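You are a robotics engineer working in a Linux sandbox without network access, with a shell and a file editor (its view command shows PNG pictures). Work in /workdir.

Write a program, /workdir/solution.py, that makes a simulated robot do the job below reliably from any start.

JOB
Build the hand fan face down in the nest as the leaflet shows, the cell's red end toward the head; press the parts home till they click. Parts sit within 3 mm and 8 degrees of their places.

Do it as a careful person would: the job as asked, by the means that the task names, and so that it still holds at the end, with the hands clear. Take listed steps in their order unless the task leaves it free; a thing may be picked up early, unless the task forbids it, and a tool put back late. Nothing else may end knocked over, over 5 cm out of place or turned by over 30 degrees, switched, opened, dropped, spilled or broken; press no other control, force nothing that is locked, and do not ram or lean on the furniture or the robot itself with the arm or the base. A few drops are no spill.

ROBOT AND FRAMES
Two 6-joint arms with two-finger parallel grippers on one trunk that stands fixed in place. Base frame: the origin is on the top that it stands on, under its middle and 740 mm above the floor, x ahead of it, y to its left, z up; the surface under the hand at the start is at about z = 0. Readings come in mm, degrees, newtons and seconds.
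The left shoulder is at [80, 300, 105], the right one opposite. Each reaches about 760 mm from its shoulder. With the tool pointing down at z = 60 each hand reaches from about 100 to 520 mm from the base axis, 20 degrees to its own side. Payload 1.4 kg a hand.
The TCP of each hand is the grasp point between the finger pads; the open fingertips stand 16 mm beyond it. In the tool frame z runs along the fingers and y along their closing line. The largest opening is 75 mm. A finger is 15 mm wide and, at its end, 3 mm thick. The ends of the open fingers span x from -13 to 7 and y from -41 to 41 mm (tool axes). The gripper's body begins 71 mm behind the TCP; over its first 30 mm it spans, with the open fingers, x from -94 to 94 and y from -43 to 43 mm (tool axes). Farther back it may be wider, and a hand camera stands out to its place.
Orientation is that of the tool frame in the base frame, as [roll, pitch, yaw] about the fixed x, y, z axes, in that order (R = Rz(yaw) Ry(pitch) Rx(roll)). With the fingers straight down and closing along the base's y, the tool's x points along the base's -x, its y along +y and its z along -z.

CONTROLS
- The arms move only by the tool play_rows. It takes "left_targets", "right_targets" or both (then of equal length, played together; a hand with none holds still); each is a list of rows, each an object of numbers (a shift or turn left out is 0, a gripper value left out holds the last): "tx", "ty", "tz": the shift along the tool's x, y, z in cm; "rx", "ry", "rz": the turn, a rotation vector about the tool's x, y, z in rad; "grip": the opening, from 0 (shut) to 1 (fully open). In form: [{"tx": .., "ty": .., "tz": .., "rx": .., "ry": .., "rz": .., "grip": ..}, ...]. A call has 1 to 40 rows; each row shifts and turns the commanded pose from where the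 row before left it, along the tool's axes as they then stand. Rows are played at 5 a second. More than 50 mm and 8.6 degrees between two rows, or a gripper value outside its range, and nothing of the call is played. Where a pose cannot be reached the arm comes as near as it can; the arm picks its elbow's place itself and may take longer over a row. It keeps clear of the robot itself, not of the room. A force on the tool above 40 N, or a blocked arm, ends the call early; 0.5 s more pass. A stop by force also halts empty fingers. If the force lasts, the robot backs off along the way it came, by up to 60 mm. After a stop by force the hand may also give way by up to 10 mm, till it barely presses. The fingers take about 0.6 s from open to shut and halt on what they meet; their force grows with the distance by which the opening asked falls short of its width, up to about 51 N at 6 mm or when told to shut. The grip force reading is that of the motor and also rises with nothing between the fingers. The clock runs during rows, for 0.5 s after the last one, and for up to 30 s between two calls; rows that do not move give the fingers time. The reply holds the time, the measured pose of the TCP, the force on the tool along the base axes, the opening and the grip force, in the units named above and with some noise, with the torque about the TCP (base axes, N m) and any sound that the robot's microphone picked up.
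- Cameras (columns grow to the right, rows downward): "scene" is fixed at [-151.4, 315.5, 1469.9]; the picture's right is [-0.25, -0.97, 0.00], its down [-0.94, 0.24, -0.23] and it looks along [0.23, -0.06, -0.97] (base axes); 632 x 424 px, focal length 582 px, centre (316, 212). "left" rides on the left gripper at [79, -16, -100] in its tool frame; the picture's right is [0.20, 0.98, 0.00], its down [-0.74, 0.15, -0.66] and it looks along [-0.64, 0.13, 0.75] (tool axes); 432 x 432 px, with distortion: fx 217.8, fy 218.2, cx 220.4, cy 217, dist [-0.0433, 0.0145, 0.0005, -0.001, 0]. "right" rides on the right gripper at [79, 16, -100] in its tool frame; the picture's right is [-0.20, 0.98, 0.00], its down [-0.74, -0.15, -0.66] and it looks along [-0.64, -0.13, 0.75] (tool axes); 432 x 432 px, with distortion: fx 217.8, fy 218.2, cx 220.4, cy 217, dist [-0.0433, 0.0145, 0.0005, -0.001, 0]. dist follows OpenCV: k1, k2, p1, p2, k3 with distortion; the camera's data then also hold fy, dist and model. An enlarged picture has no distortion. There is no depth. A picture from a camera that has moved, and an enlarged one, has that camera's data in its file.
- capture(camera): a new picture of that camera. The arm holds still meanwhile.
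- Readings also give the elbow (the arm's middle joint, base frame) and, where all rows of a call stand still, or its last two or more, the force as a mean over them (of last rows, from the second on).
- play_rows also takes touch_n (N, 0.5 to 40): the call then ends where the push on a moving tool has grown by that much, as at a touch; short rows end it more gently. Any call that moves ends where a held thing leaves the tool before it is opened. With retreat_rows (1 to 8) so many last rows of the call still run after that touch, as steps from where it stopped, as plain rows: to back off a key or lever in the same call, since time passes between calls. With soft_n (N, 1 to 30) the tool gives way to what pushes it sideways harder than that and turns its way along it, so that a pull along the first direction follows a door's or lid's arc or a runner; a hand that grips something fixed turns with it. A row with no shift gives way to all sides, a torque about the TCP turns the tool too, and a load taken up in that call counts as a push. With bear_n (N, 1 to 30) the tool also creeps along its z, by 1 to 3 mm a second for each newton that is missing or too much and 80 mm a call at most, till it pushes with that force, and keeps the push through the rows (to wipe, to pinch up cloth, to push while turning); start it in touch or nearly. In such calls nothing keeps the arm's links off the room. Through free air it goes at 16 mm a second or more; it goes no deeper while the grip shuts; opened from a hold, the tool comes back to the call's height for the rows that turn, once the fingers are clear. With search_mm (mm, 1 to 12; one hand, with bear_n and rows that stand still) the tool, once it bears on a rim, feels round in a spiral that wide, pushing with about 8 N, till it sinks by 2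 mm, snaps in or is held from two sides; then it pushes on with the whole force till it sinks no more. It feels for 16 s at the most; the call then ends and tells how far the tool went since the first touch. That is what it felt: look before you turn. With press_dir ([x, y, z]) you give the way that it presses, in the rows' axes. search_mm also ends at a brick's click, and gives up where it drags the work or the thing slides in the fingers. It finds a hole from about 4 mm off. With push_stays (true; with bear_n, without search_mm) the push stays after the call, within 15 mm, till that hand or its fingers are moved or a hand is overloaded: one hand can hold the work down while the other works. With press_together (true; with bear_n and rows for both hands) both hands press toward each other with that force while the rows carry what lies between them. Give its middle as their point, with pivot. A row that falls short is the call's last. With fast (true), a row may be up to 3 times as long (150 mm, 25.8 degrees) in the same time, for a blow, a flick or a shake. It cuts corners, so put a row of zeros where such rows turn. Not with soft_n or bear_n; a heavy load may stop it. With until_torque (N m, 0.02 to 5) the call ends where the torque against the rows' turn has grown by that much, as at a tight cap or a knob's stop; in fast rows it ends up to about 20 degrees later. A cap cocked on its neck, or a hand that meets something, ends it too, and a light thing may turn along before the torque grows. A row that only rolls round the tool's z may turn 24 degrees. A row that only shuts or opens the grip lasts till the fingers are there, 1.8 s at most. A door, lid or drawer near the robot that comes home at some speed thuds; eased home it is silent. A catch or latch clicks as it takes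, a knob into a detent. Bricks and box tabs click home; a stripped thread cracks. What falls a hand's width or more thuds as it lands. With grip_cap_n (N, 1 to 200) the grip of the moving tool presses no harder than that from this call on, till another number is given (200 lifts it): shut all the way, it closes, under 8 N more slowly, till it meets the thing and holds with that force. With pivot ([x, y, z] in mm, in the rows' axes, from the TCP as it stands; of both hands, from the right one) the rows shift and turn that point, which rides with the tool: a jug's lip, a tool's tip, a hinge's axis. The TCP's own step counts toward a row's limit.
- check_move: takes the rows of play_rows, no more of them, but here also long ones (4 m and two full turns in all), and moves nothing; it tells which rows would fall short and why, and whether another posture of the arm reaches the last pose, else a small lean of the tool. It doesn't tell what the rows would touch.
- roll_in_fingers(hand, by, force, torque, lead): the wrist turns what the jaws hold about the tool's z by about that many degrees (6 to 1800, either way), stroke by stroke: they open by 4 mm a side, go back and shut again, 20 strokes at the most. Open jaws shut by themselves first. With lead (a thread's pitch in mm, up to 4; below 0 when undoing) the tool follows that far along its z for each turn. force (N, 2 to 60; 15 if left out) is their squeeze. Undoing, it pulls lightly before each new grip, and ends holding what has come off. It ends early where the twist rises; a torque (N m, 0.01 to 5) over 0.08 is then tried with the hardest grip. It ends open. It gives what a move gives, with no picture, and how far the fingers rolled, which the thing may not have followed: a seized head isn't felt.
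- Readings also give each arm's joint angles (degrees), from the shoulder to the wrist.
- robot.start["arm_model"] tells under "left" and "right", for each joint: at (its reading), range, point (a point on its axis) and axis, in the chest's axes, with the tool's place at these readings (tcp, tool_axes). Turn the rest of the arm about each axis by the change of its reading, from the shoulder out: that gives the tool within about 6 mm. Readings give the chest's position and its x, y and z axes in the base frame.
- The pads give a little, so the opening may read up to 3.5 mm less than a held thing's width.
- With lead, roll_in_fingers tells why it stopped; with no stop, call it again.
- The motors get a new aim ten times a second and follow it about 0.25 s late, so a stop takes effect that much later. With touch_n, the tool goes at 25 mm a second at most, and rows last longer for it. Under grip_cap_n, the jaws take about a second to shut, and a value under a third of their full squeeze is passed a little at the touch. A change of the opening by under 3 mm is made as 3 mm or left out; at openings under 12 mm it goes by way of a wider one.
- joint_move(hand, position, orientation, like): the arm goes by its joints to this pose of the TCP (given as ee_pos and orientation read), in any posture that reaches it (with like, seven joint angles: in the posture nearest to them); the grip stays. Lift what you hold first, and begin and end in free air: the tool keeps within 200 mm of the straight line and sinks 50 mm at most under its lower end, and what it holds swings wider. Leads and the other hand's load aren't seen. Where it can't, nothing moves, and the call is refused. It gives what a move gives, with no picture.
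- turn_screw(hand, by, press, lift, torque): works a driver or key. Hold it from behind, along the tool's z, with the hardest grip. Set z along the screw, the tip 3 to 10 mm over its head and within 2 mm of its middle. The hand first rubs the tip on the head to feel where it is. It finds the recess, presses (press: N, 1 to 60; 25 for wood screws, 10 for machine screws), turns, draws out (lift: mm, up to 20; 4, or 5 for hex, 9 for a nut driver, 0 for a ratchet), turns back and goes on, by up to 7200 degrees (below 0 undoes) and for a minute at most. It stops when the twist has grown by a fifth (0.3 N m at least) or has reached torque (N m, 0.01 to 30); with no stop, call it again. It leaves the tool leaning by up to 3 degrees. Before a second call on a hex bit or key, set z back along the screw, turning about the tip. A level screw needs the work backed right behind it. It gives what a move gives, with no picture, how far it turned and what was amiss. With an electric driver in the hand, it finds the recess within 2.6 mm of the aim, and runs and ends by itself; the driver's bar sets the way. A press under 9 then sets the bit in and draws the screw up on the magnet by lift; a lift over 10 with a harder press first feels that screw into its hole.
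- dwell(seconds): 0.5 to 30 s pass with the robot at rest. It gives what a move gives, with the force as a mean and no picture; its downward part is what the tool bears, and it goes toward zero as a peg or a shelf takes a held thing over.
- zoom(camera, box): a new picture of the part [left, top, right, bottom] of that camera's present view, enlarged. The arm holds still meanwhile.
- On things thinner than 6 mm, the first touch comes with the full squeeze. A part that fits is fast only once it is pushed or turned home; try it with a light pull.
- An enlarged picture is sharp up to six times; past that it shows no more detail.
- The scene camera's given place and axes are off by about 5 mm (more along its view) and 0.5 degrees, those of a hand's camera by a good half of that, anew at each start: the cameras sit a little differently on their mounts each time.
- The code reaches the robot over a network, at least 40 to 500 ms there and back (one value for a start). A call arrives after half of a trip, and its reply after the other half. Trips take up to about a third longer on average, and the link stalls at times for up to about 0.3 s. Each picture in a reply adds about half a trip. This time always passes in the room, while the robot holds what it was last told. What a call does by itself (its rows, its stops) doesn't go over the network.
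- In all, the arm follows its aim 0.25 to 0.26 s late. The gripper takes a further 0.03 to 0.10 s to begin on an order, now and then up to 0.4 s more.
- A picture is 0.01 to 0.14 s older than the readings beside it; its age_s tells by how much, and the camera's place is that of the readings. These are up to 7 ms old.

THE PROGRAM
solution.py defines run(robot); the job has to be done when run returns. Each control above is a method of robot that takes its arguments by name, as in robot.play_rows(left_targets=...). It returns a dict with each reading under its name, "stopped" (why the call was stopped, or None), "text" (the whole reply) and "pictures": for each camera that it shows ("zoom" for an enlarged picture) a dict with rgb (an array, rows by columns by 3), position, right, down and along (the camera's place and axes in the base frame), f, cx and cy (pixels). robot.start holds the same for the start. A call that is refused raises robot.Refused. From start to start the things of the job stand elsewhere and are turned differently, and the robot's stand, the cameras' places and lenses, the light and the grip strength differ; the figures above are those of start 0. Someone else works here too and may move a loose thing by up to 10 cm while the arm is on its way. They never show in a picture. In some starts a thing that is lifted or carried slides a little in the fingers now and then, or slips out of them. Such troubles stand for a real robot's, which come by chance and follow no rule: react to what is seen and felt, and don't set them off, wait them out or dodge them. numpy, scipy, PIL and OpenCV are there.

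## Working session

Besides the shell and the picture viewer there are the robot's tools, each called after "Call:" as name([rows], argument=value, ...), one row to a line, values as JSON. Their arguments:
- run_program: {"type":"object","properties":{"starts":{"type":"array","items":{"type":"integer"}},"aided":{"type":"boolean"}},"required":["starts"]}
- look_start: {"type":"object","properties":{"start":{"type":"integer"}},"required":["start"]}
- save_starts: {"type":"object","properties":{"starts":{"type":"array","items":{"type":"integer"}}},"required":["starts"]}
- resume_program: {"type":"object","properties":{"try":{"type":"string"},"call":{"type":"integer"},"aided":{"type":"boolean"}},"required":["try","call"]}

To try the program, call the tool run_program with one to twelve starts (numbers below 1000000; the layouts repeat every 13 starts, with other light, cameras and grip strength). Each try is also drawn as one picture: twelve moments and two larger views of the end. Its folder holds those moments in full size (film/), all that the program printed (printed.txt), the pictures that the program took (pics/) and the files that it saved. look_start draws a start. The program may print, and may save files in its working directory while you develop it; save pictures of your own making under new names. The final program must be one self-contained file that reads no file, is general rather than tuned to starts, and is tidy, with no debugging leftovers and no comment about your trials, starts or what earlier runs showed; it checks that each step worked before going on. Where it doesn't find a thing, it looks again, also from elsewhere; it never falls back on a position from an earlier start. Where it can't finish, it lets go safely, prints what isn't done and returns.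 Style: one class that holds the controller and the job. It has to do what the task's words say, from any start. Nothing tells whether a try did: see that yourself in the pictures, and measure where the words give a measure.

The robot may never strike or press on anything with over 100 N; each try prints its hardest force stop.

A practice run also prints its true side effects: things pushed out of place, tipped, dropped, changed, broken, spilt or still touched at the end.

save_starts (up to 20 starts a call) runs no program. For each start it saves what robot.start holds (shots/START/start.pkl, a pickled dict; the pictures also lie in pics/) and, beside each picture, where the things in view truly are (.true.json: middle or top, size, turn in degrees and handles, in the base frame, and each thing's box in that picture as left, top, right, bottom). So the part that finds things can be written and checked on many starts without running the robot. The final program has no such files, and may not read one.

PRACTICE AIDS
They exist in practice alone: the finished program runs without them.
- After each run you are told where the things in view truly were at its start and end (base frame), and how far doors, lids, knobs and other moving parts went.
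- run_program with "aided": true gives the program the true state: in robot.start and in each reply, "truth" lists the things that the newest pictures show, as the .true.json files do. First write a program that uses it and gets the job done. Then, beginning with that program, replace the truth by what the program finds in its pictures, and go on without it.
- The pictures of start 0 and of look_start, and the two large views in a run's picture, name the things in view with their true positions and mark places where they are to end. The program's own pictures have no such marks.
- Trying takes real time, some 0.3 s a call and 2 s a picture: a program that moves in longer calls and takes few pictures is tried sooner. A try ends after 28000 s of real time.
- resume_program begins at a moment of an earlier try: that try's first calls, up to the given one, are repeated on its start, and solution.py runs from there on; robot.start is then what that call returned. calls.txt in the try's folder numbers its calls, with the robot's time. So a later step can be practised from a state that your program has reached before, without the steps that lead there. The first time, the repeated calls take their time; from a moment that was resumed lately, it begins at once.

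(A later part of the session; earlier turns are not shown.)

```bash
cd /workdir && cat src/e_job*
```

```text
# ---------------------------------------------------------------- the job


class FanBuilder:
    """Controller of both arms and the job that they do."""

    def __init__(self, robot):
        self.robot = robot
        self.arms = [self.new_arm(side) for side in ("left", "right")]
        self.parts = new_parts()
        self.things = {part.name: part for part in [new_part("pallet", pallet(), 180), *self.parts]}
        self.places = {}
        self.built = {"nest": np.eye(4)}
        self.mast, self.assembly, self.nest, self.nest_sights = mast(), nest(), None, []
        self.mat, self.paper = (np.zeros(mat_points().shape[:2], kind) for kind in (bool, int))
        self.clicks = 0
        self.failed, self.doubts = [], []
        self.random = np.random.default_rng(0)
        self.remap()

    def new_arm(self, side):
        start = self.robot.start
        base = np.add(start["arm_model"][side]["point"][0], start["chest position"])[:2]
        arm = SimpleNamespace(side=side, base=base, outward=np.sign(base[1]), lens=start["pictures"][side], load=None,
                              lead=np.zeros(6), play=np.zeros(6), errors=np.zeros(6), calibrated=False, bulk=None)
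        arm.given = arm.build = SimpleNamespace(stand=pose([*base, 0]), flange=np.eye(4))
        arm.rest = joint_angles(arm.given, self.post(arm, 75 * arm.outward, 200, 130))
        self.read(arm, start)
        arm.given_mount = arm.mount = inv(tool_pose(arm.given, arm.q)) @ camera_pose(arm.lens)
        return arm

    # ------------------------------------------------------------ moving

    def read(self, arm, reply):
        T = pose(reply[arm.side + "_ee_pos"], rot("xyz", reply[arm.side + "_orientation"]))
        arm.q, arm.width = joint_angles(arm.given, T), reply[arm.side + "_grip_width"]
        arm.force = np.array(reply[arm.side + "_wrist_force"])

    def joints(self, arm):
        """True joint angles."""
        return arm.q + arm.play + arm.errors

    def hand(self, arm):
        """True pose of the tool."""
        return tool_pose(arm.build, self.joints(arm))

    def play(self, arm, rows, **options):
        reply = self.robot.play_rows(**{arm.side + "_targets": rows}, **options)
        self.read(arm, reply)
        self.heard(reply) #D
        self.listen(reply)
        if arm.load and (arm.width < arm.load.width / 2 or "left the tool" in reply["text"]):
            part, T = arm.load.part, self.hand(arm) @ arm.load.pose
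            arm.lead = np.zeros(6)
            self.forget(part, apply(T, part.middle), T)
            self.let_go(arm, arm.width + 8, 25)
            raise RuntimeError("the %s slipped out of the fingers" % part.name)
        return reply

    def listen(self, reply):
        """Counts the catches that take and those that let go again."""
        for line in reply["text"].splitlines():
            if line.startswith("heard"):
                self.clicks += line.count("snap") + line.count("click") - line.count("pop")

    def command(self, arm, aims, still=0):
        """Plays joint aims (as the motors read them) as rows. The present aim lies arm.lead ahead of the reading."""
        poses = [tool_pose(arm.given, arm.q + arm.lead)]
        for q in aims:
            poses += straight(poses[-1], tool_pose(arm.given, q), 45, 8.3)
        steps = [np.r_[D[:3, 3] / 10, rotvec(D)].tolist() for A, B in zip(poses, poses[1:]) for D in [inv(A) @ B]]
        rows = [dict(zip(("tx", "ty", "tz", "rx", "ry", "rz"), step)) for step in steps] + [{}] * still
        for first in range(0, len(rows), 40):
            reply = self.play(arm, rows[first:first + 40])
            if reply["stopped"] or "out of reach" in reply["text"]:
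                arm.lead = np.zeros(6)
                return False
        arm.lead = aims[-1] - arm.q
        return True

    def follow(self, arm, path):
        """Moves through true joint angles in free air, each joint led by as much as its friction holds it back."""
        aims, lead, before = [], np.zeros(6), self.joints(arm)
        for q in path:
            step, before = q - before, q
            lead = np.clip(lead + step * 8, -FRICTION, FRICTION)
            arm.play = np.where(np.abs(step) > 0.02, -BACKLASH * np.sign(step), arm.play)
            aims.append(q - arm.errors - arm.play + lead)
        done = self.command(arm, aims, still=1)
        arm.lead = lead * done
        return done

    def slide(self, arm, T, step=15):
        return self.follow(arm, [joint_angles(arm.build, P) for P in straight(self.hand(arm), T, step)])

    def settle(self, arm, T, point=(0, 0, TIP), within=(0.6, 0.3, 0.3, 0.5), tries=8):
        """Brings a point of the tool to where it is at T, using only the joints that move it most finely.

        within: how far off it may stay (mm) for the shoulder and two wrist joints, and (degrees) for the roll."""
        fine = [1, 3, 4, 5]
        for _ in range(tries):
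            q, hand = self.joints(arm), self.hand(arm)
            J = jacobian(arm.build, q, apply(hand, point))[:, fine]
            roll = np.degrees(rotvec(inv(hand) @ T)[2])
            roll *= abs(roll) > within[3]
            step = np.linalg.solve(J[:, :3], apply(T, point) - apply(hand, point) - roll * J[:, 3])
            step = np.append(step * (np.abs(step) * np.linalg.norm(J[:, :3], axis=0) > within[:3]), roll)
            print("      settle", apply(T, point) - apply(hand, point), step) #D
            if not step.any():
                return True
            aim = np.zeros(6)
            aim[fine] = 0.85 * step
            lead = FRICTION * np.sign(aim)
            self.command(arm, [arm.q + aim + lead], still=1)
            arm.lead = lead
        return False

    def dipped(self, arm, q, depth):
        """Joint angles at which the shoulder alone has brought the fingertips lower by the depth."""
        slope = jacobian(arm.build, q, apply(tool_pose(arm.build, q), [0, 0, TIP]))[2, 1]
        return q - np.eye(6)[1] * depth / slope

    def bear(self, arm, T, point, force):
        """Pushes down at a point that rides with the tool: the soft joints are aimed beyond the pose T."""
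        q, start = joint_angles(arm.build, T), arm.q + arm.lead
        give = -force * jacobian(arm.build, q, apply(T, point))[2] / STIFFNESS
        aim = q - arm.errors - arm.play + give + np.clip(give, -FRICTION, FRICTION)
        return self.command(arm, np.linspace(start, aim, 2 + int(np.abs(aim - start).max() / 1.2))[1:], still=2)

    def relax(self, arm):
        """Takes the push off, leaving the tool where it is."""
        self.command(arm, np.linspace(arm.q + arm.lead, arm.q, 4)[1:], still=1)

    def grip(self, arm, width, force=200):
        q = arm.q
        self.play(arm, [{"grip": float(np.clip(width / 75, 0, 1))}], grip_cap_n=force)
        arm.lead = arm.lead + q - arm.q

    # ------------------------------------------------------------ keeping clear

    def remap(self, without=(), also=()):
        """Maps the heights of all that is known."""
        heights = np.float32(behind_mat(self.mat, self.paper, 415))
        paint_heights(heights, self.mast, np.eye(4))
        self.no_mat = cv2.dilate(np.uint8(heights > 0), round_kernel(6))
        foot = solid([box(-36, 36, -100, 100, 0, 20), disc(36, 0, 70)])
        for shape, T in [*[(foot, pose([*arm.base, 0])) for arm in self.arms], *self.standing(without), *also]:
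            paint_heights(heights, shape, T)
        self.maps = widened(heights)

    def standing(self, without=()):
        """Shapes and poses of the assembly and the loose things."""
        loose = [(self.things[name].shape, T) for name, T in self.places.items() if name not in without]
        return loose + [(self.assembly, self.nest)] * (self.nest is not None and "nest" not in without)

    def finger_room(self, T, width, margin):
        return headroom(self.maps[margin], apply(T, both_fingers(width)))

    def other(self, arm):
        return next(other for other in self.arms if other is not arm)

    def room_beside(self, arm, points):
        """How far points are from the other arm, which is parked unless its bulk is noted."""
        other = self.other(arm)
        if other.bulk is None:
            return room_from_arm(other, other.rest, points).min()
        return min(room_from_arm(other, other.q, points).min(), other.bulk.query(points)[0].min() - 12)

    def body_room(self, arm, q, T, width, margin):
        """Room above the mapped things and beside the other arm."""
        points = arm_points(arm.build, q, T, width)
        beside = self.room_beside(arm, np.vstack([points, apply(T, both_fingers(width, 4))]))
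        return min(headroom(self.maps[margin], points), beside - margin / 2)

    def airy(self, arm, q, margin):
        """Whether the arm and what it holds are clear of everything by the margin."""
        T, gap = tool_pose(arm.build, q), min(margin, 10)
        if room_in_joints(q) < 1 or room_from_self(arm, q, T, arm.width) < 2 + gap / 2:
            return False
        if min(self.body_room(arm, q, T, arm.width, margin), self.finger_room(T, arm.width, margin)) < gap:
            return False
        return arm.load is None or headroom(self.maps[margin], apply(T @ arm.load.pose, arm.load.part.shape.V)) > gap

    def eased(self, arm, T):
        """Joint angles for a pose on the way; where the wrist cannot bend enough, the tool leans outward."""
        return np.minimum(joint_angles(arm.build, T), [np.inf, np.inf, np.inf, 84, np.inf, np.inf])

    def swing(self, arm, a, b):
        """Joint angles from a (left out) to b, the tool keeping to an even slope."""
        heights = [tool_pose(arm.build, q)[2, 3] for q in (a, b)]
        for n in range(int(np.abs(b - a).max() / 9) + 1, 200):
            poses = [tool_pose(arm.build, a + (b - a) * k / n) for k in range(n + 1)]
            for T, z in zip(poses, np.linspace(*heights, n + 1)):
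                T[2, 3] = z
            steps = np.array([offset(A, B) for A, B in zip(poses, poses[1:])])
            if np.linalg.norm(steps[:, :3], axis=1).max() < 32 and np.linalg.norm(steps[:, 3:], axis=1).max() < 0.12:
                return [self.eased(arm, T) for T in poses[1:]]

    def clear_swing(self, arm, a, b, margin):
        return all(self.airy(arm, q, margin) for q in self.swing(arm, a, b)[::-1])

    def rise(self, arm, *poses):
        """Joint angles along straight lines through the poses, the first left out."""
        return [self.eased(arm, T) for A, B in zip(poses, poses[1:]) for T in straight(A, B, 20)]

    def way_out(self, arm, T, height, margin):
        """Joint angles from a pose out into free air: up to the height at least, and if need be toward open space."""
        roll = np.clip(joint_angles(arm.build, T)[5], -100, 100)
        haven = self.post(arm, self.bearing(arm, T[:3, 3]), 240, 130) @ spin("z", roll)
        for share in (0, 0.1, 0.2, 0.4, 0.7, 1):
            for z in np.arange(max(height, T[2, 3] + 15 * (share > 0)), 220, 12):
                above = raised(T, z - T[2, 3])
                out = nudged(above, share * offset(above, haven))
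                if self.airy(arm, self.eased(arm, out), margin):
                    return self.rise(arm, T, above, out)
        return None

    def detour(self, arm, a, b, margin):
        """Stops on a free way between two postures, found among chance postures ever further from the direct one."""
        trees = [[[a]], [[b]]]
        for n in range(500):
            stray = min(1, 0.15 + n / 200) * self.random.uniform(-1, 1, 6) * [220, 220, 100, 0.3, 0.5, 0.8]
            q = self.eased(arm, nudged(tool_pose(arm.build, a + (b - a) * self.random.random()), stray))
            if not self.airy(arm, q, margin):
                continue
            links = []
            for tree in trees:
                nearest = sorted(tree[1:], key=lambda stops: np.abs(stops[-1] - q).sum())[:2]
                for stops in tree[:1] + nearest:
                    if self.clear_swing(arm, stops[-1], q, margin):
                        tree.append(stops + [q])
                        links.append(tree[-1])
                        break
            if len(links) == 2:
                return links[0] + links[1][-2::-1]
        return None

    def route(self, arm, goal, margin):
        """A free way to the goal: up, across and down, or else round about.

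        A load is carried low. An empty hand stays above any loose part, wherever that may lie by now."""
        start, last = self.hand(arm), [joint_angles(arm.build, goal)]
        least = 80 * (np.linalg.norm(offset(start, goal)[:2]) > 40 and not arm.load)
        for height in np.arange(max(least, min(start[2, 3], goal[2, 3])), max(140, start[2, 3], goal[2, 3]) + 13, 12):
            A, B = (raised(T, max(0, height - T[2, 3])) for T in (start, goal))
            a, b = self.eased(arm, A), self.eased(arm, B)
            if self.airy(arm, a, margin) and self.clear_swing(arm, a, b, margin):
                return self.rise(arm, start, A) + self.swing(arm, a, b) + self.rise(arm, B, goal)[:-1] + last
        up, down = (self.way_out(arm, T, least, margin) for T in (start, goal))
        stops = up and down and self.detour(arm, up[-1], down[-1], margin)
        return stops and up + [q for a, b in zip(stops, stops[1:]) for q in self.swing(arm, a, b)] + down[::-1] + last

    def post(self, arm, bearing, radius, height, lean=0):
        """The tool pointing down, or leaning outward, square to the arm."""
        return pose([*arm.base, height]) @ spin("z", bearing) @ pose([radius, 0, 0]) @ DOWN @ spin("y", -lean)

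    def bearing(self, arm, point):
        return np.degrees(np.arctan2(*(point[:2] - arm.base)[::-1]))

    def reach(self, arm, goal):
        """Takes the tool to the goal if there is a free way, and tells whether there was."""
        other = self.other(arm)
        if not other.parked and other.bulk is None:
            self.park(other)
        path = self.route(arm, goal, 12) or self.route(arm, goal, 3) or self.route(arm, goal, 0)
        if path is None:
            print("NO WAY", arm.side, goal.round(4).tolist()) #D
            self.checkpoint("noway") #D
            return False
        arm.parked, arm.way_back = False, ([self.joints(arm)] + path)[::-1]
        path = [q for q, before in zip(path, [self.joints(arm)] + path) if np.abs(q - before).max() > 1e-3]
        if path and not self.follow(arm, path):
            self.back_off(arm)
            raise RuntimeError("the %s arm was stopped on its way" % arm.side)
        return True

    def back_off(self, arm):
        """Moves a stopped hand a little toward open space, so that its next way is another one."""
        T = self.hand(arm)
        toward = offset(T, self.post(arm, self.bearing(arm, T[:3, 3]), 240, 130))[:2]
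        self.slide(arm, pose([*15 * unit(toward), 6]) @ T, 6)

    def travel(self, arm, goal):
        if not self.reach(arm, goal):
            raise RuntimeError("no free way for the %s arm" % arm.side)

    def park(self, arm):
        self.travel(arm, tool_pose(arm.build, arm.rest))
        arm.parked = True

    # ------------------------------------------------------------ looking

    def zoom(self, camera, centre, half):
        reply = self.robot.zoom(camera=camera, box=[int(v) for v in (*centre - half, *centre + half)])
        self.heard(reply, True) #D
        self.listen(reply)
        return reply["pictures"]["zoom"]

    def look(self, arm, point=None, radius=None):
        """An enlarged picture of a ball round the point, or the whole view."""
        lens = arm.lens
        size = lens["rgb"].shape[0]
        centre, half = np.full(2, size / 2), size / 2
        if point is not None:
            X = apply(inv(self.hand(arm) @ arm.mount), point)
            ray = X[:2] / max(X[2], 1)
            half = int(np.clip(lens["f"] * radius / max(X[2], 1) * np.sqrt(1 + ray @ ray), size / 12, size / 2))
            centre = np.clip(ray * lens["f"] + [lens["cx"], lens["cy"]], half, size - half).astype(int)
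        picture = self.zoom(arm.side, centre, half)
        q = joint_angles(arm.given, camera_pose(picture) @ inv(arm.given_mount))
        arm.lead, arm.q = arm.lead + arm.q - q, q
        view = as_view(picture, self.hand(arm) @ arm.mount)
        view.screens = [(gripper(arm.width, 1.0), self.hand(arm))]
        return view

    def overhead(self, point=None, radius=None):
        """The scene camera's picture of the surroundings of a point, or its whole view."""
        lens = self.robot.start["pictures"]["scene"]
        size = np.array(lens["rgb"].shape[1::-1])
        centre = half = size / 2
        if point is not None:
            view = as_view(lens, camera_pose(lens))
            half = size * np.clip(radius * pixels_per_mm(view, point) / size[1], 1 / 12, 1 / 2)
            centre = np.clip(project(view, point), half, size - half)
        picture = self.zoom("scene", centre, half)
        return as_view(picture, camera_pose(picture))

    def note_mat(self, view, reach):
        """Marks where the view shows bare mat, and votes on whether the rest is paper or cardboard."""
        points = mat_points()
        uv = project(view, points).clip(-9, 9999)
        shown = (np.linalg.norm(points - view.T[:3, 3], axis=-1) < reach) & inside(view, uv)
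        shown &= sample(np.float32(cv2.dilate(screened(view), round_kernel(8))), uv) == 0
        bare = sample(np.float32(green(view, 0.11)), uv) > 0.9
        r, _, b = sample(view.smooth, uv).transpose(2, 0, 1)
        self.mat |= shown & bare
        self.paper += (shown & ~bare) * np.where(r - b > 0.17 * (r + b), -3, r > 110)

    # ------------------------------------------------------------ the nest, and what it tells of the arms

    def spot_nest(self, view, look, step):
        """Searches a wide view for the nest, round points a step apart, and checks the best guesses enlarged."""
        guesses = []
        for point in grid(range(120, 400, step), range(-400, 401, step), [0]):
            if inside(view, project(view, point)):
                poses = [pose(point) @ spin("z", a) @ pose([0, 60, 0]) for a in range(0, 360, 6)]
                guesses += [fit([(view, self.assembly)], T, [9, 9, 9, 2, 2, 5], 5, count=400)
                            for T in search(view, self.assembly, poses, 0.58 * step, 3, keep=2)]
        for guess in sorted(guesses, key=lambda g: -g.gain)[:3]:
            near = look(apply(guess.T, [0, -60, 10]), 140)
            seen = fit([(near, self.assembly)], guess.T, [9, 9, 12, 2, 2, 5], 5)
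            print("nest guess", seen.T[:3, 3], heading(seen.T), seen.met) #D
            if seen.met > 0.45:
                return pose(ground(near, project(near, seen.T[:3, 3])), rot("z", heading(seen.T)))
        return None

    def seek_nest(self):
        """Looks for the nest with the hands' cameras."""
        for bearing in (-30, 0, -60):
            for arm in self.arms:
                self.grip(arm, 0)
                self.travel(arm, self.post(arm, bearing * arm.outward, 250, 200, 15))
                T = self.spot_nest(self.look(arm), lambda point, radius: self.look(arm, point, radius), 65)
                if T is not None:
                    return T
        raise RuntimeError("the nest is not to be seen")

    def measure_mount(self, arm):
        """Finds how the camera sits on the hand from the outlines of the fingers; tells whether they were clear."""
        sights = []
        for width in (10, 70):
            self.grip(arm, width)
            for y in {0} if width < 20 else {-width / 2, width / 2}:
                view = self.look(arm, apply(self.hand(arm), [0, y, 8]), 20)
                view.T, view.screens = arm.mount, []
                shape = solid(fingers(arm.width, sections=FINGER[:4]))
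                shape.sharp[:] = False
                sights.append((view, shape))
        self.grip(arm, 0)
        fits = []
        for shift in sorted(grid(range(-8, 9, 4), range(-8, 9, 4), [0]), key=np.linalg.norm):
            fits += [fit(sights, pose(arm.mount[:3, :3] @ (shift + [0, 0, depth])), [6, 6, 6, 0.25, 0.25, 0.25], 2.5,
                         expected=np.eye(4)) for depth in (-8, 0, 8)]
            best = max(fits, key=lambda f: f.met)
            if best.met > 0.5:
                break
        print("mount", arm.side, offset(np.eye(4), best.T).round(3), best.met) #D
        if best.met > 0.35:
            arm.mount = inv(best.T) @ arm.mount
        return best.met > 0.35

    def views_of(self, arm, points, lowest, tries):
        """Postures in free air from which the hand's camera has the points in view, not too low in the picture."""
        found = []
        bounds = (-35, 150, 95, -15, -25, -70), (35, 400, 190, 15, 20, 70)
        for aside, radius, height, *turns in self.random.uniform(*bounds, (tries, 6)):
            T = self.post(arm, self.bearing(arm, points.mean(0)) + aside, radius, height) @ spin("xyz", turns)
            X = apply(inv(T @ arm.mount), points)
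            rays = X[:, :2] / np.maximum(X[:, 2:], 1)
            if np.abs(rays).max() < 0.9 and rays[:, 1].max() < lowest and X[:, 2].mean() < 420:
                q = joint_angles(arm.build, T)
                found += [q] * bool(room_in_joints(q) > 4 and self.airy(arm, q, 21))
        return found

    def viewpoints(self, arm, count):
        """Postures, as unlike as may be, that show the nest."""
        found = np.array(self.views_of(arm, apply(self.nest, grid([-50, 50], [-165, 45], [10])), 0.45, 2500))
        if len(found) < count:
            raise RuntimeError("the %s hand cannot get a view of the nest" % arm.side)
        marks = np.c_[found[:, 1:3], found[:, 1:4].sum(1), found[:, 4:]] / [30, 40, 20, 15, 50]
        chosen = [np.argmin(np.linalg.norm(marks - marks.mean(0), axis=1))]
        while len(chosen) < count:
            chosen.append(np.argmax(np.linalg.norm(marks[:, None] - marks[chosen], axis=2).min(1)))
        return found[chosen[:1] + sorted(chosen[1:], key=lambda k: found[k, 5])]

    def calibrate(self, arm):
        """Looks at the nest from several postures to learn the errors of the arm's readings."""
        for q in self.viewpoints(arm, 8):
            if not (self.airy(arm, q, 6) and self.reach(arm, tool_pose(arm.build, q))):
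                continue
            arm.calibrated = arm.calibrated or self.measure_mount(arm)
            if not arm.calibrated:
                continue
            known = sum(sight[0] is arm for sight in self.nest_sights)
            view = self.look(arm, apply(self.nest, [0, -60, 10]), 115 if known else 150)
            self.keep(view, "calib") #D
            guesses = search(view, self.assembly, [self.nest @ spin("z", a) for a in (-6, -3, 0, 3, 6)],
                             20 if known else 55, 2)
            seen = best_fit(view, self.assembly, guesses, [20, 20, 20, 4, 4, 4], 5)
            if seen.met > 0.4:
                spread = 1.5 * seen.spread + spread_of([0.5, 0.5, 0.4, 0.1, 0.1, 0.1])
                weight = np.linalg.cholesky(np.linalg.inv(spread)).T
                self.nest_sights.append((arm, arm.q + arm.play, inv(view.T) @ seen.T, weight))
                self.solve_errors()
        print(arm.side, "errors", arm.errors, "flange", arm.build.flange[:3, 3], "stand", arm.build.stand[:3, 3], "sights", len(self.nest_sights)) #D
        if sum(sight[0] is arm for sight in self.nest_sights) < 3:
            raise RuntimeError("the %s hand's camera does not recognise the nest" % arm.side)
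        self.remap()

    def solve_errors(self):
        """Joint errors, builds and the nest's pose that agree best with all sights of the nest."""
        arms = [arm for arm in self.arms if arm.calibrated]
        sigma = np.r_[0.7, 0.7, 1, 2, 2, 2, 0.7, 0.4, 1.2, np.radians([0.25] * 3), 2, 2, 3, 0.7, 0.7]

        def adopt(x):
            self.nest = pose([x[0], x[1], 0], rot("z", x[2]))
            for arm, values in zip(arms, x[3:].reshape(len(arms), -1) * sigma):
                arm.errors = values[:6]
                arm.build = SimpleNamespace(stand=arm.given.stand @ pose(values[12:15], rot("xy", values[15:])),
                                            flange=pose(values[6:9], turn(values[9:12])))

        def misses(x):
            adopt(x)
            return np.concatenate([x[3:]] + [
                weight @ offset(self.nest, tool_pose(arm.build, q + arm.errors) @ arm.mount @ seen)
                for arm, q, seen, weight in self.nest_sights])

        start = np.r_[self.nest[:2, 3], heading(self.nest), np.zeros(len(sigma) * len(arms))]
        adopt(least_squares(misses, start, loss="soft_l1", f_scale=2.5).x)

    def get_ready(self):
        """Draws the hands back from the leaflet, finds the nest and gets to know both arms."""
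        for arm in self.arms:
            self.slide(arm, self.post(arm, 0, 185, 130), 30)
            arm.parked = True
        for arm in self.arms:
            self.park(arm)
        view = self.overhead()
        rough = self.spot_nest(view, self.overhead, 200)
        self.note_mat(view, np.inf)
        self.nest = self.seek_nest() if rough is None else rough
        self.remap()
        self.arms.sort(key=lambda arm: np.linalg.norm(arm.base - self.nest[:2, 3]))
        for arm in self.arms:
            self.calibrate(arm)
        self.mat[:], self.paper[:] = False, 0
        if rough is not None:
            view.T = self.nest @ inv(rough) @ view.T
            self.note_mat(view, np.inf)
        self.remap()
```

```bash
cd /workdir && cat tmp/lx.py; cat dev/res.sh; cat dev/devlib.py; cat dev/full.py; cat mk; ls runs | tail -30
```

```text
import glob
def experiment(robot,run,trials):
    n=start_no();J=restore(robot,sorted(glob.glob('/workdir/runs/%s_start%d/cp_*over_wire_loop.pk'%(run,n)))[0])
    arm,H=J.arms;way=arm.load;part=way.part
    J.insert(way);press=J.poise(arm,part,way.seat,part.presses[0]);seat,T=J.inspect(arm,part,way.seat)
    head=heading(inv(DOWN)@press)
    arm.bulk=cKDTree(np.vstack([arm_points(arm.build,joint_angles(arm.build,X),X,arm.width) for X in (J.hand(arm),seat@press)]))
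    J.hold_down(H)
    def shots(tag):
        for A in (arm,H): J.keep(J.look(A,apply(seat,[0,12,2]),20),tag+A.side)
    shots('before')
    for y,x,w,lean,forces in trials:
        if abs(arm.width-w)>1: J.grip(arm,w)
        R=pose(R=press[:3,:3]);lean*=np.sign(press[1,0])
        goal=seat@pose([x,y+141.2,4.7])@R@spin('y',lean)@pose([6.4*np.sign(lean),0,-TIP])
        pt=(-6.4*np.sign(lean),0,TIP)
        J.slide(arm,raised(goal,5),5);J.settle(arm,raised(goal,5),pt,within=(1,.4,.4,2));J.slide(arm,goal,3)
        out=[]
        for f in forces:
            ok=J.bear(arm,goal,pt,f);c=J.clicks>J.clicks_due()
            out.append('%d(%.0f):%s'%(f,arm.force[2],(apply(inv(seat)@J.hand(arm),pt)-[0,141.2,-31.5]).round(1)))
            if c or not ok: break
        shots('push')
        _print(y,x,'w%.1f'%arm.width,lean,' '.join(out).replace('  ',' '),'CLICK' if c else '')
        J.relax(arm);J.slide(arm,raised(J.hand(arm),8),8)
        if c: break
    J.slide(arm,raised(J.hand(arm),18),8);shots('after');J.relax(H);J.slide(H,raised(J.hand(H),20),8)
#!/bin/sh
# res.sh checkpoint.pk nparts [python line] : resume body building the next nparts
cat > /workdir/tmp/body.py <<Y
def run(robot):
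    J=restore(robot,'$(realpath $1)')
    $3
    for part in [p for p in J.parts if p.name not in J.built][:$2]:
        J.build_in(part)
Y
/workdir/mk tmp/body.py


import json, os, pickle, time, re, sys
np.set_printoptions(precision=2,suppress=True,linewidth=170)
NAMES={'front housing':'front housing','ceramic cooler tile':'cooler tile','round grille':'grille','copper heat sink':'heat sink','small motor':'motor','small rotor':'rotor','bare frame':'frame','driver board':'driver board','banded cell':'cell','cell clamp':'cell clamp','wire loop':'wire loop','open back shell':'back shell','trim ring':'trim ring','parts pallet':'pallet'}
def save(name,view,**extra):
    os.makedirs('my',exist_ok=True)
    cv2.imwrite(f'my/{name}.png',view.rgb[...,::-1])
    json.dump(dict(f=view.f,cx=view.c[0]+.5,cy=view.c[1]+.5,cam=view.T)|extra,open(f'my/{name}.json','w'),default=lambda x:x.tolist())
def start_no(): return int(re.search(r'start(\d+)',os.getcwd()).group(1))
def truth():
    j=json.load(open(f'/workdir/shots/{start_no()%13}/pics/000_scene.true.json'));return {NAMES.get(t['name'],t['name']):t for t in j['things']}
_print=print
def print(*a,show=False):
    with open('log.txt','a') as f: _print(*[round(x,2) if isinstance(x,float) else x for x in a],file=f)
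    if show: _print(*a)
class Counted:
    pics,most=0,90
    def __init__(s,r,n=0): s.r,s.n,s.start,s.Refused=r,n,r.start,r.Refused
    def __getattr__(s,k):
        f=getattr(s.r,k)
        def g(**kw):
            s.n+=1;s.pics+=k=='zoom'
            if s.pics>s.most: print('Stopped: DEV LIMIT');raise SystemExit
            return f(**kw)
        return g
def keep(self,view,name,**extra):
    if view.screens: extra|=dict(hand=view.screens[0][1],w=min(self.arms,key=lambda a:np.linalg.norm(self.hand(a)[:3,3]-view.T[:3,3])).width)
    save('%04d_%s'%(self.robot.n,name.replace(' ','_')),view,**extra)
def heard(self,reply,only=False):
    if only and 'heard' not in reply['text']: return
    odd=[l for l in reply['text'].split('\n') if l and not re.match(r'(time|left_|right_|chest|stops so far|\w+ joints allow)',l)]
    if odd or reply['stopped']: print('  #%d'%self.robot.n,reply['stopped'] or '',' | '.join(odd)[:260])
def checkpoint(self,name,way=None):
    if name.startswith(('built','surveyed','ready')): self.robot.pics=0
    d={k:v for k,v in self.__dict__.items() if k not in('robot','maps','no_mat','mast','parts','things','assembly')}
    d['way']=way;d['notes']={n:{k:v for k,v in vars(p).items() if k in('score','near','fell')} for n,p in self.things.items()}
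    d['arms']=[SimpleNamespace(**vars(A)|dict(load=A.load and SimpleNamespace(**vars(A.load)|dict(part=SimpleNamespace(name=A.load.part.name),arm=None)))) for A in self.arms];d['nest_sights']=[]
    pickle.dump((self.robot.n,d,self.robot.start),open('cp_%04d_%s.pk'%(self.robot.n,name.replace(' ','_')),'wb'));print('== checkpoint',self.robot.n,name,'t %.0f cpu %.0f'%(time.time()-T0,time.process_time()))
def drawn(self,view,items,name):
    im=cv2.resize(view.rgb[...,::-1],None,fx=1.5,fy=1.5,interpolation=cv2.INTER_CUBIC)
    for k,(sh,T) in enumerate(items):
        e,s=visible(view,sh,T,[i for i in items if i[0] is not sh],[1500,400][k>0])
        for p in (project(view,apply(T,on_edges(sh,e,s)[0]))+.5)*1.5-.5: cv2.circle(im,tuple(np.int32(p*16)),12,[(0,255,255),(0,0,255)][k>0],-1,cv2.LINE_AA,4)
    os.makedirs('ov',exist_ok=True);cv2.imwrite('ov/%04d_%s.jpg'%(self.robot.n,name.replace(' ','_')),im)
FanBuilder.drawn=drawn
T0=time.time()
FanBuilder.keep,FanBuilder.heard,FanBuilder.checkpoint=keep,heard,checkpoint
def restore(robot,path):
    n,d,start=pickle.load(open(path,'rb'));R=Counted(robot,n);R.start=start;J=FanBuilder(R);J.__dict__.update(d)
    for n,p in J.things.items(): vars(p).update(J.notes[n])
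    for A in J.arms:
        A.rest=joint_angles(A.given,J.post(A,75*A.outward,200,130));A.bulk=None
        if A.load: A.load.part=J.things[A.load.part.name];A.load.arm=A;A.load.unseen=0
    J.assembly=joined([(nest() if k=='nest' else J.things[k].shape,T) for k,T in J.built.items()]);J.remap();return J
def second_opinion(self,load,seat,nest):
    arm,part=load.arm,load.part
    view=self.look_at_load(load,20);P=self.hand(arm)@load.pose
    self.keep(view,'lowered '+part.name,seat=seat,nest=nest,part=P)
    nest2,seat2=self.seat_in(view,part,load.seat,[(part.shape,P)])
    f=fit([(view,part.shape)],P,spread_of((.3,.2,.5,.5,1,1),self.hand(arm)),.6,[(self.assembly,nest2)],bloom=.1)
    self.drawn(view,[(self.assembly,nest2),(part.shape,f.T)],'lowered '+part.name)
    H=inv(pose(R=self.hand(arm)[:3,:3]@DOWN[:3,:3]))[:3,:3]
    print('  visual gap',H@(f.T[:3,3]-seat2[:3,3]),'encoder',H@(P[:3,3]-seat[:3,3]),'yaw %.1f'%heading(inv(seat2)@f.T),f.met)
FanBuilder.second_opinion=second_opinion
def run(robot):
    J=FanBuilder(Counted(robot))
    try: J.run()
    except SystemExit: _print('LIMIT')
    except Exception:
        import traceback;print(traceback.format_exc());_print('CRASH')
    _print(len(J.built)-1,'built')
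#!/bin/sh
# mk body.py : dev build (with #D lines, devlib, body).  mk : final build
cd /workdir
if [ -n "$1" ]; then cat src/[a-y]_*.py dev/devlib.py $1 > solution.py; else cat src/[a-z]_*.py | grep -v '#D$' > solution.py; fi
python3 -m py_compile solution.py && echo built
039_start30
039_start31
039_start32
039_start33
039_start34
039_start35
039_start36
040_start26
041_start26
042_start26
043_start26
044_start26
045_start25
046_start26
047_start26
048_start26
049_start37
049_start38
049_start39
049_start40
049_start41
049_start42
049_start43
049_start44
049_start45
049_start46
049_start47
049_start48
050_start26
051_start26
```

```bash
cd /workdir && for s in 37 38 39 40 41 42 43 44 45 46 47 48; do echo "--- $s"; awk '/built cell clamp/{f=1} /built wire loop/{f=0} f' runs/049_start$s/log.txt | grep -E "placed|push|lowered|snap|TROUBLE|visual|  grip" | head -12 | cut -c1-150; done
```

```text
--- 37
  grip 27.4 28.6 off [ 0.14  0.04 -0.22] [ 0.14 -0.05 -0.23]
  lowered [0.22 0.66 2.95] [1.6 0.6 7.9]
  visual gap [ 0.6  -0.34  2.38] encoder [ 0.72 -0.53  2.89] yaw -0.4 0.35
  placed [ 0.27  0.22  3.47 -0.04  0.25  0.51] 0.28 6.2 0.31 15.12 
  push 24 [ 0.3   1.15 -3.58] [-0.5  0.8 23.2]
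  placed [ 0.32  0.26  4.05 -0.25  0.47 -0.04] 0.23 -2.5 0.36 25.11 
TROUBLE the wire loop is not in its seat
  placed [ 0.31  0.24  3.7  -0.15  0.5  -0.06] 0.25 0.71 0.33 16.52 
TROUBLE the wire loop is not in its seat
  placed [ 0.33  0.24  3.86 -0.32  0.21  0.06] 0.25 0.38 0.31 13.07 
TROUBLE the wire loop is not in its seat
  placed [ 0.37  0.25  3.7  -0.12  0.54  0.21] 0.22 -4.95 0.27 4.21 
--- 38
  grip 27.4 28.6 off [-0.11 -0.25  0.12] [-0.21  0.14  0.22]
  lowered [0.1  0.05 3.01] [-0.8  1.6  5.1]
  visual gap [-0.57  0.25  2.71] encoder [-0.71 -0.03  3.08] yaw -0.4 0.28
  placed [ 0.04  0.01  0.27 -0.13 -1.64  0.46] 0.51 54.74 0.48 51.07 
  push 24 [ 1.64  0.86 -1.41] [ 0.8 -1.  23.8]
  placed [-0.    0.    0.4  -0.07 -1.11  0.19] 0.5 55.46 0.48 50.11 
  push 29 [-3.1   2.84 -4.62] [ 0.2 -0.7 27.1]
  placed [ 0.08  0.03  0.5   0.09 -1.06  0.41] 0.52 59.22 0.5 50.96 
  push 29 [-1.67  1.88 -4.37] [-0.2 -0.5 28.5]
  placed [-0.06 -0.01  0.29 -0.01 -0.4  -0.01] 0.52 57.56 0.28 6.86 
  grip 27.4 28.6 off [-0.63  0.47  0.37] [-0.64  1.65  0.49]
  lowered [-0.09 -0.14  1.8 ] [ 0.3 -0.6  0.7]
--- 39
  grip 27.3 28.6 off [-0.14 -0.09 -0.07] [ 0.04  0.19 -0.18]
  lowered [ 0.39 -2.69  3.46] [-1.5  0.3  7.1]
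  visual gap [-4.42  0.49  1.68] encoder [-3.52 -0.08  2.17] yaw -0.4 0.27
  placed [-0.72 -0.06  2.23  0.71  0.01 -0.42] 0.31 13.13 0.35 21.33 
  push 24 [-0.98  1.4  -2.82] [ 0.6  0.1 23.4]
  placed [-0.4  -0.    1.97  0.32  0.41 -0.84] 0.32 14.74 0.33 17.79 
  push 29 [-2.05  2.17 -3.83] [-0.4 -0.7 26.4]
  placed [-0.49 -0.03  2.04  0.5   0.   -0.92] 0.34 18.5 0.36 24.56 
  push 29 [-1.61  2.06 -3.96] [-1.3 -1.3 27.1]
  placed [-0.73 -0.14  1.15  0.73 -0.12 -0.77] 0.37 25.47 0.32 16.32 
  grip 27.3 28.6 off [-0.11  0.18 -0.19] [-1.69  0.27  0.64]
  lowered [-0.43 -1.12  2.2 ] [0.5 0.4 3.4]
--- 40
  grip 27.5 28.6 off [0.08 0.05 0.24] [ 0.65 -0.34  0.04]
  lowered [ 0.24 -0.81  1.88] [ 0.4 -0.3  0.3]
  visual gap [-1.81 -0.4   1.48] encoder [-2.01 -0.26  1.42] yaw -0.3 0.35
  placed [-0.04  0.05  0.37  1.54 -0.67 -1.04] 0.38 28.87 0.4 33.7 
  push 24 [ 0.04 -0.3  -1.77] [ 1.2  0.9 24.2]
  placed [ 0.21  0.01  1.14  2.55 -0.55 -0.37] 0.37 25.51 0.41 36.09 
  push 29 [-0.59 -1.62 -3.89] [-1.1  1.1 26.2]
  placed [ 0.12  0.41  6.52 26.98 -1.68 -1.8 ] 0.29 10.4 0.41 36.67 ASKEW
  grip 0.0 28.6 off [-0.65  0.24 -0.34] [-0.42  0.76 -0.54]
TROUBLE the fingers missed the wire loop
--- 41
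  grip 27.4 28.6 off [ 0.55 -0.33 -0.21] [ 0.56 -0.42 -0.31]
  lowered [0.21 0.22 3.18] [-1.2  1.4  6.7]
  visual gap [-0.42 -0.07  2.8 ] encoder [0.2  0.05 3.2 ] yaw -1.2 0.29
  placed [ 0.41  0.01 -1.22 -0.25  0.13 -0.67] 0.03 -43.91 0.2 -8.13 
TROUBLE the wire loop is not in its seat
  grip 27.4 28.6 off [ 0.13  0.24 -0.18] [ 0.43 -0.46 -0.61]
  lowered [ 0.   -0.67  2.93] [-1.9  1.8  4.3]
  visual gap [-0.83 -0.22  2.71] encoder [-0.6  -0.11  2.79] yaw 0.8 0.38
  placed [ 0.35  0.1   0.38 -0.57 -1.28  0.61] 0.39 30.47 0.35 21.23 
  push 24 [ 1.01  0.01 -2.52] [-0.2 -1.4 23.9]
  placed [ 0.42  0.11  0.47 -0.14 -1.4   0.64] 0.43 36.41 0.38 26.83 
  push 29 [-1.06  1.43 -4.3 ] [ 0.5 -1.8 26.1]
--- 42
  grip 27.2 28.6 off [-0.45  0.12 -0.16] [-0.06  0.03 -0.66]
  lowered [ 0.64 -0.56  2.07] [-0.9 -0.7  0.1]
  visual gap [-0.35 -0.33  1.94] encoder [-0.61 -0.9   1.86] yaw -1.6 0.42
  placed [ 0.36  0.02  2.64  3.89 -0.85  1.31] 0.33 18.25 0.38 30.48 
  push 24 [-0.37 -1.57 -2.97] [ 0.7  1.3 22.7]
  placed [ 0.29  0.05  2.74  3.12 -1.75  1.29] 0.3 11.77 0.35 23.53 
  push 29 [-2.17 -3.77 -5.12] [-0.2  1.  25.5]
  placed [ 0.43 -0.03  1.66  3.43 -1.48  1.19] 0.36 23.77 0.37 27.23 
  push 29 [-1.7  -2.74 -4.12] [-0.1  0.9 28.3]
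  placed [ 0.34  0.02  2.16  3.73 -1.83  0.97] 0.34 19.5 0.38 29.48 
  grip 27.2 28.6 off [-0.33  0.39 -0.19] [-0.23  0.38 -0.21]
  lowered [-0.37 -0.08  3.2 ] [-0.6 -0.5  7.4]
--- 43
  grip 27.2 28.6 off [ 0.46 -0.41  0.22] [ 0.56 -0.31  0.23]
  lowered [-0.2   0.15  2.87] [-1.3  0.3  3.8]
  visual gap [0.3  0.36 2.77] encoder [0.03 0.57 2.7 ] yaw 0.5 0.41
  placed [0.1  0.12 2.39 2.39 0.08 0.71] 0.37 25.2 0.39 30.12 
  #602  heard: snap
  push 24 [ 0.53  0.82 -5.12] [ 1.2  0.  22.5]
--- 44
  grip 27.4 28.6 off [-0.36 -0.16  0.13] [-0.26 -0.06  0.24]
  lowered [-0.5   0.41  2.68] [-0.8  0.   3.2]
  visual gap [0.08 0.36 2.98] encoder [0.01 0.71 2.61] yaw 0.1 0.35
  placed [-0.42  0.02  2.48  1.91 -0.06 -1.85] 0.33 17.8 0.36 24.63 
  push 24 [ 1.58  0.97 -3.08] [ 0.9 -0.9 21.7]
  placed [-0.51  0.    2.61  2.78  0.9  -0.68] 0.37 27.59 0.35 22.86 
  #585  heard: snap
  push 24 [ 0.91  0.92 -3.87] [ 0.3  0.3 22.6]
--- 45
  grip 27.4 28.6 off [-0.08  0.01  0.2 ] [0.02 0.01 0.2 ]
  lowered [-0.21 -0.35  2.29] [-0.8  0.3  3.6]
  visual gap [0.51 0.75 2.58] encoder [-0.41  0.25  2.37] yaw 0.1 0.35
  placed [-0.31  0.06  2.84  2.85  0.78 -0.81] 0.32 15.48 0.35 22.46 
  push 24 [ 0.99  0.91 -3.73] [-0.2 -1.2 21.2]
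  placed [-0.43  0.02  2.22  0.53 -0.04 -0.82] 0.37 26.42 0.38 30.18 
  push 29 [-0.46  2.01 -4.61] [ 0.9 -0.1 26.7]
  placed [-0.32  0.04  2.3   2.62 -1.73 -0.77] 0.36 25.39 0.37 27.3 
  push 29 [-0.44  1.9  -5.12] [-0.4 -1.7 28. ]
  placed [-0.5   0.    1.99  0.68 -0.66 -0.77] 0.36 23.92 0.29 10.11 
  grip 27.4 28.6 off [ 0.24 -0.12  0.26] [ 0.24 -0.12  0.26]
  lowered [-0.04  0.27  3.33] [-0.2  1.2  5.7]
--- 46
  grip 27.4 28.6 off [0.14 0.47 0.02] [ 0.08  0.09 -0.45]
  lowered [-0.2  -0.91  2.46] [-1.2  0.1  0.5]
  visual gap [-1.01  0.26  2.5 ] encoder [-1.32  0.67  2.06] yaw -0.2 0.28
  placed [-0.22  0.01  0.84  0.96 -0.12 -0.18] 0.38 27.73 0.34 20.05 
  #617  heard: snap
  push 24 [ 0.64  1.14 -2.99] [ 0.1 -1.8 21.9]
--- 47
  grip 27.2 28.6 off [-0.1   0.13  0.02] [-0.6   0.03 -0.4 ]
  lowered [ 0.42 -0.76  2.77] [-0.8 -0.1  5.9]
  visual gap [0.11 0.13 2.82] encoder [-0.31 -0.3   2.57] yaw 0.1 0.38
  placed [-0.09  0.09  2.55  2.62  0.17 -0.34] 0.37 26.12 0.37 26.37 
  #604  heard: snap
  push 24 [ 0.96  1.35 -4.39] [ 0.9  0.6 21.1]
--- 48
  grip 27.1 28.6 off [-0.22  0.3   0.  ] [-0.21  0.31  0.1 ]
  lowered [-0.06 -0.36  3.49] [-1.1  0.5  6.3]
  visual gap [-0.25  0.04  3.49] encoder [-0.49  0.1   3.33] yaw 0.4 0.29
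  lowered [ 0.03 -0.41  3.08] [-0.4  1.   6.9]
  visual gap [-0.65  0.48  3.31] encoder [-0.64  0.16  2.83] yaw 0.8 0.32
  placed [-1.1  -0.13  2.56 -0.95 -0.84 -1.88] 0.26 1.89 0.34 19.55 
TROUBLE the wire loop is not in its seat
  placed [-0.91 -0.08  2.88 -0.57 -1.57 -1.82] 0.27 5.68 0.35 19.5 
  push 24 [ 1.09  1.15 -3.89] [ 0.9 -1.2 23.9]
  placed [-0.92 -0.09  2.58 -0.46 -1.11 -1.84] 0.28 7.85 0.35 22.41 
  push 29 [-0.77  1.7  -5.53] [ 0.3 -1.7 26.2]
  placed [-0.95 -0.1   2.34 -0.35 -1.14 -1.17] 0.26 3.88 0.38 27.15 
```

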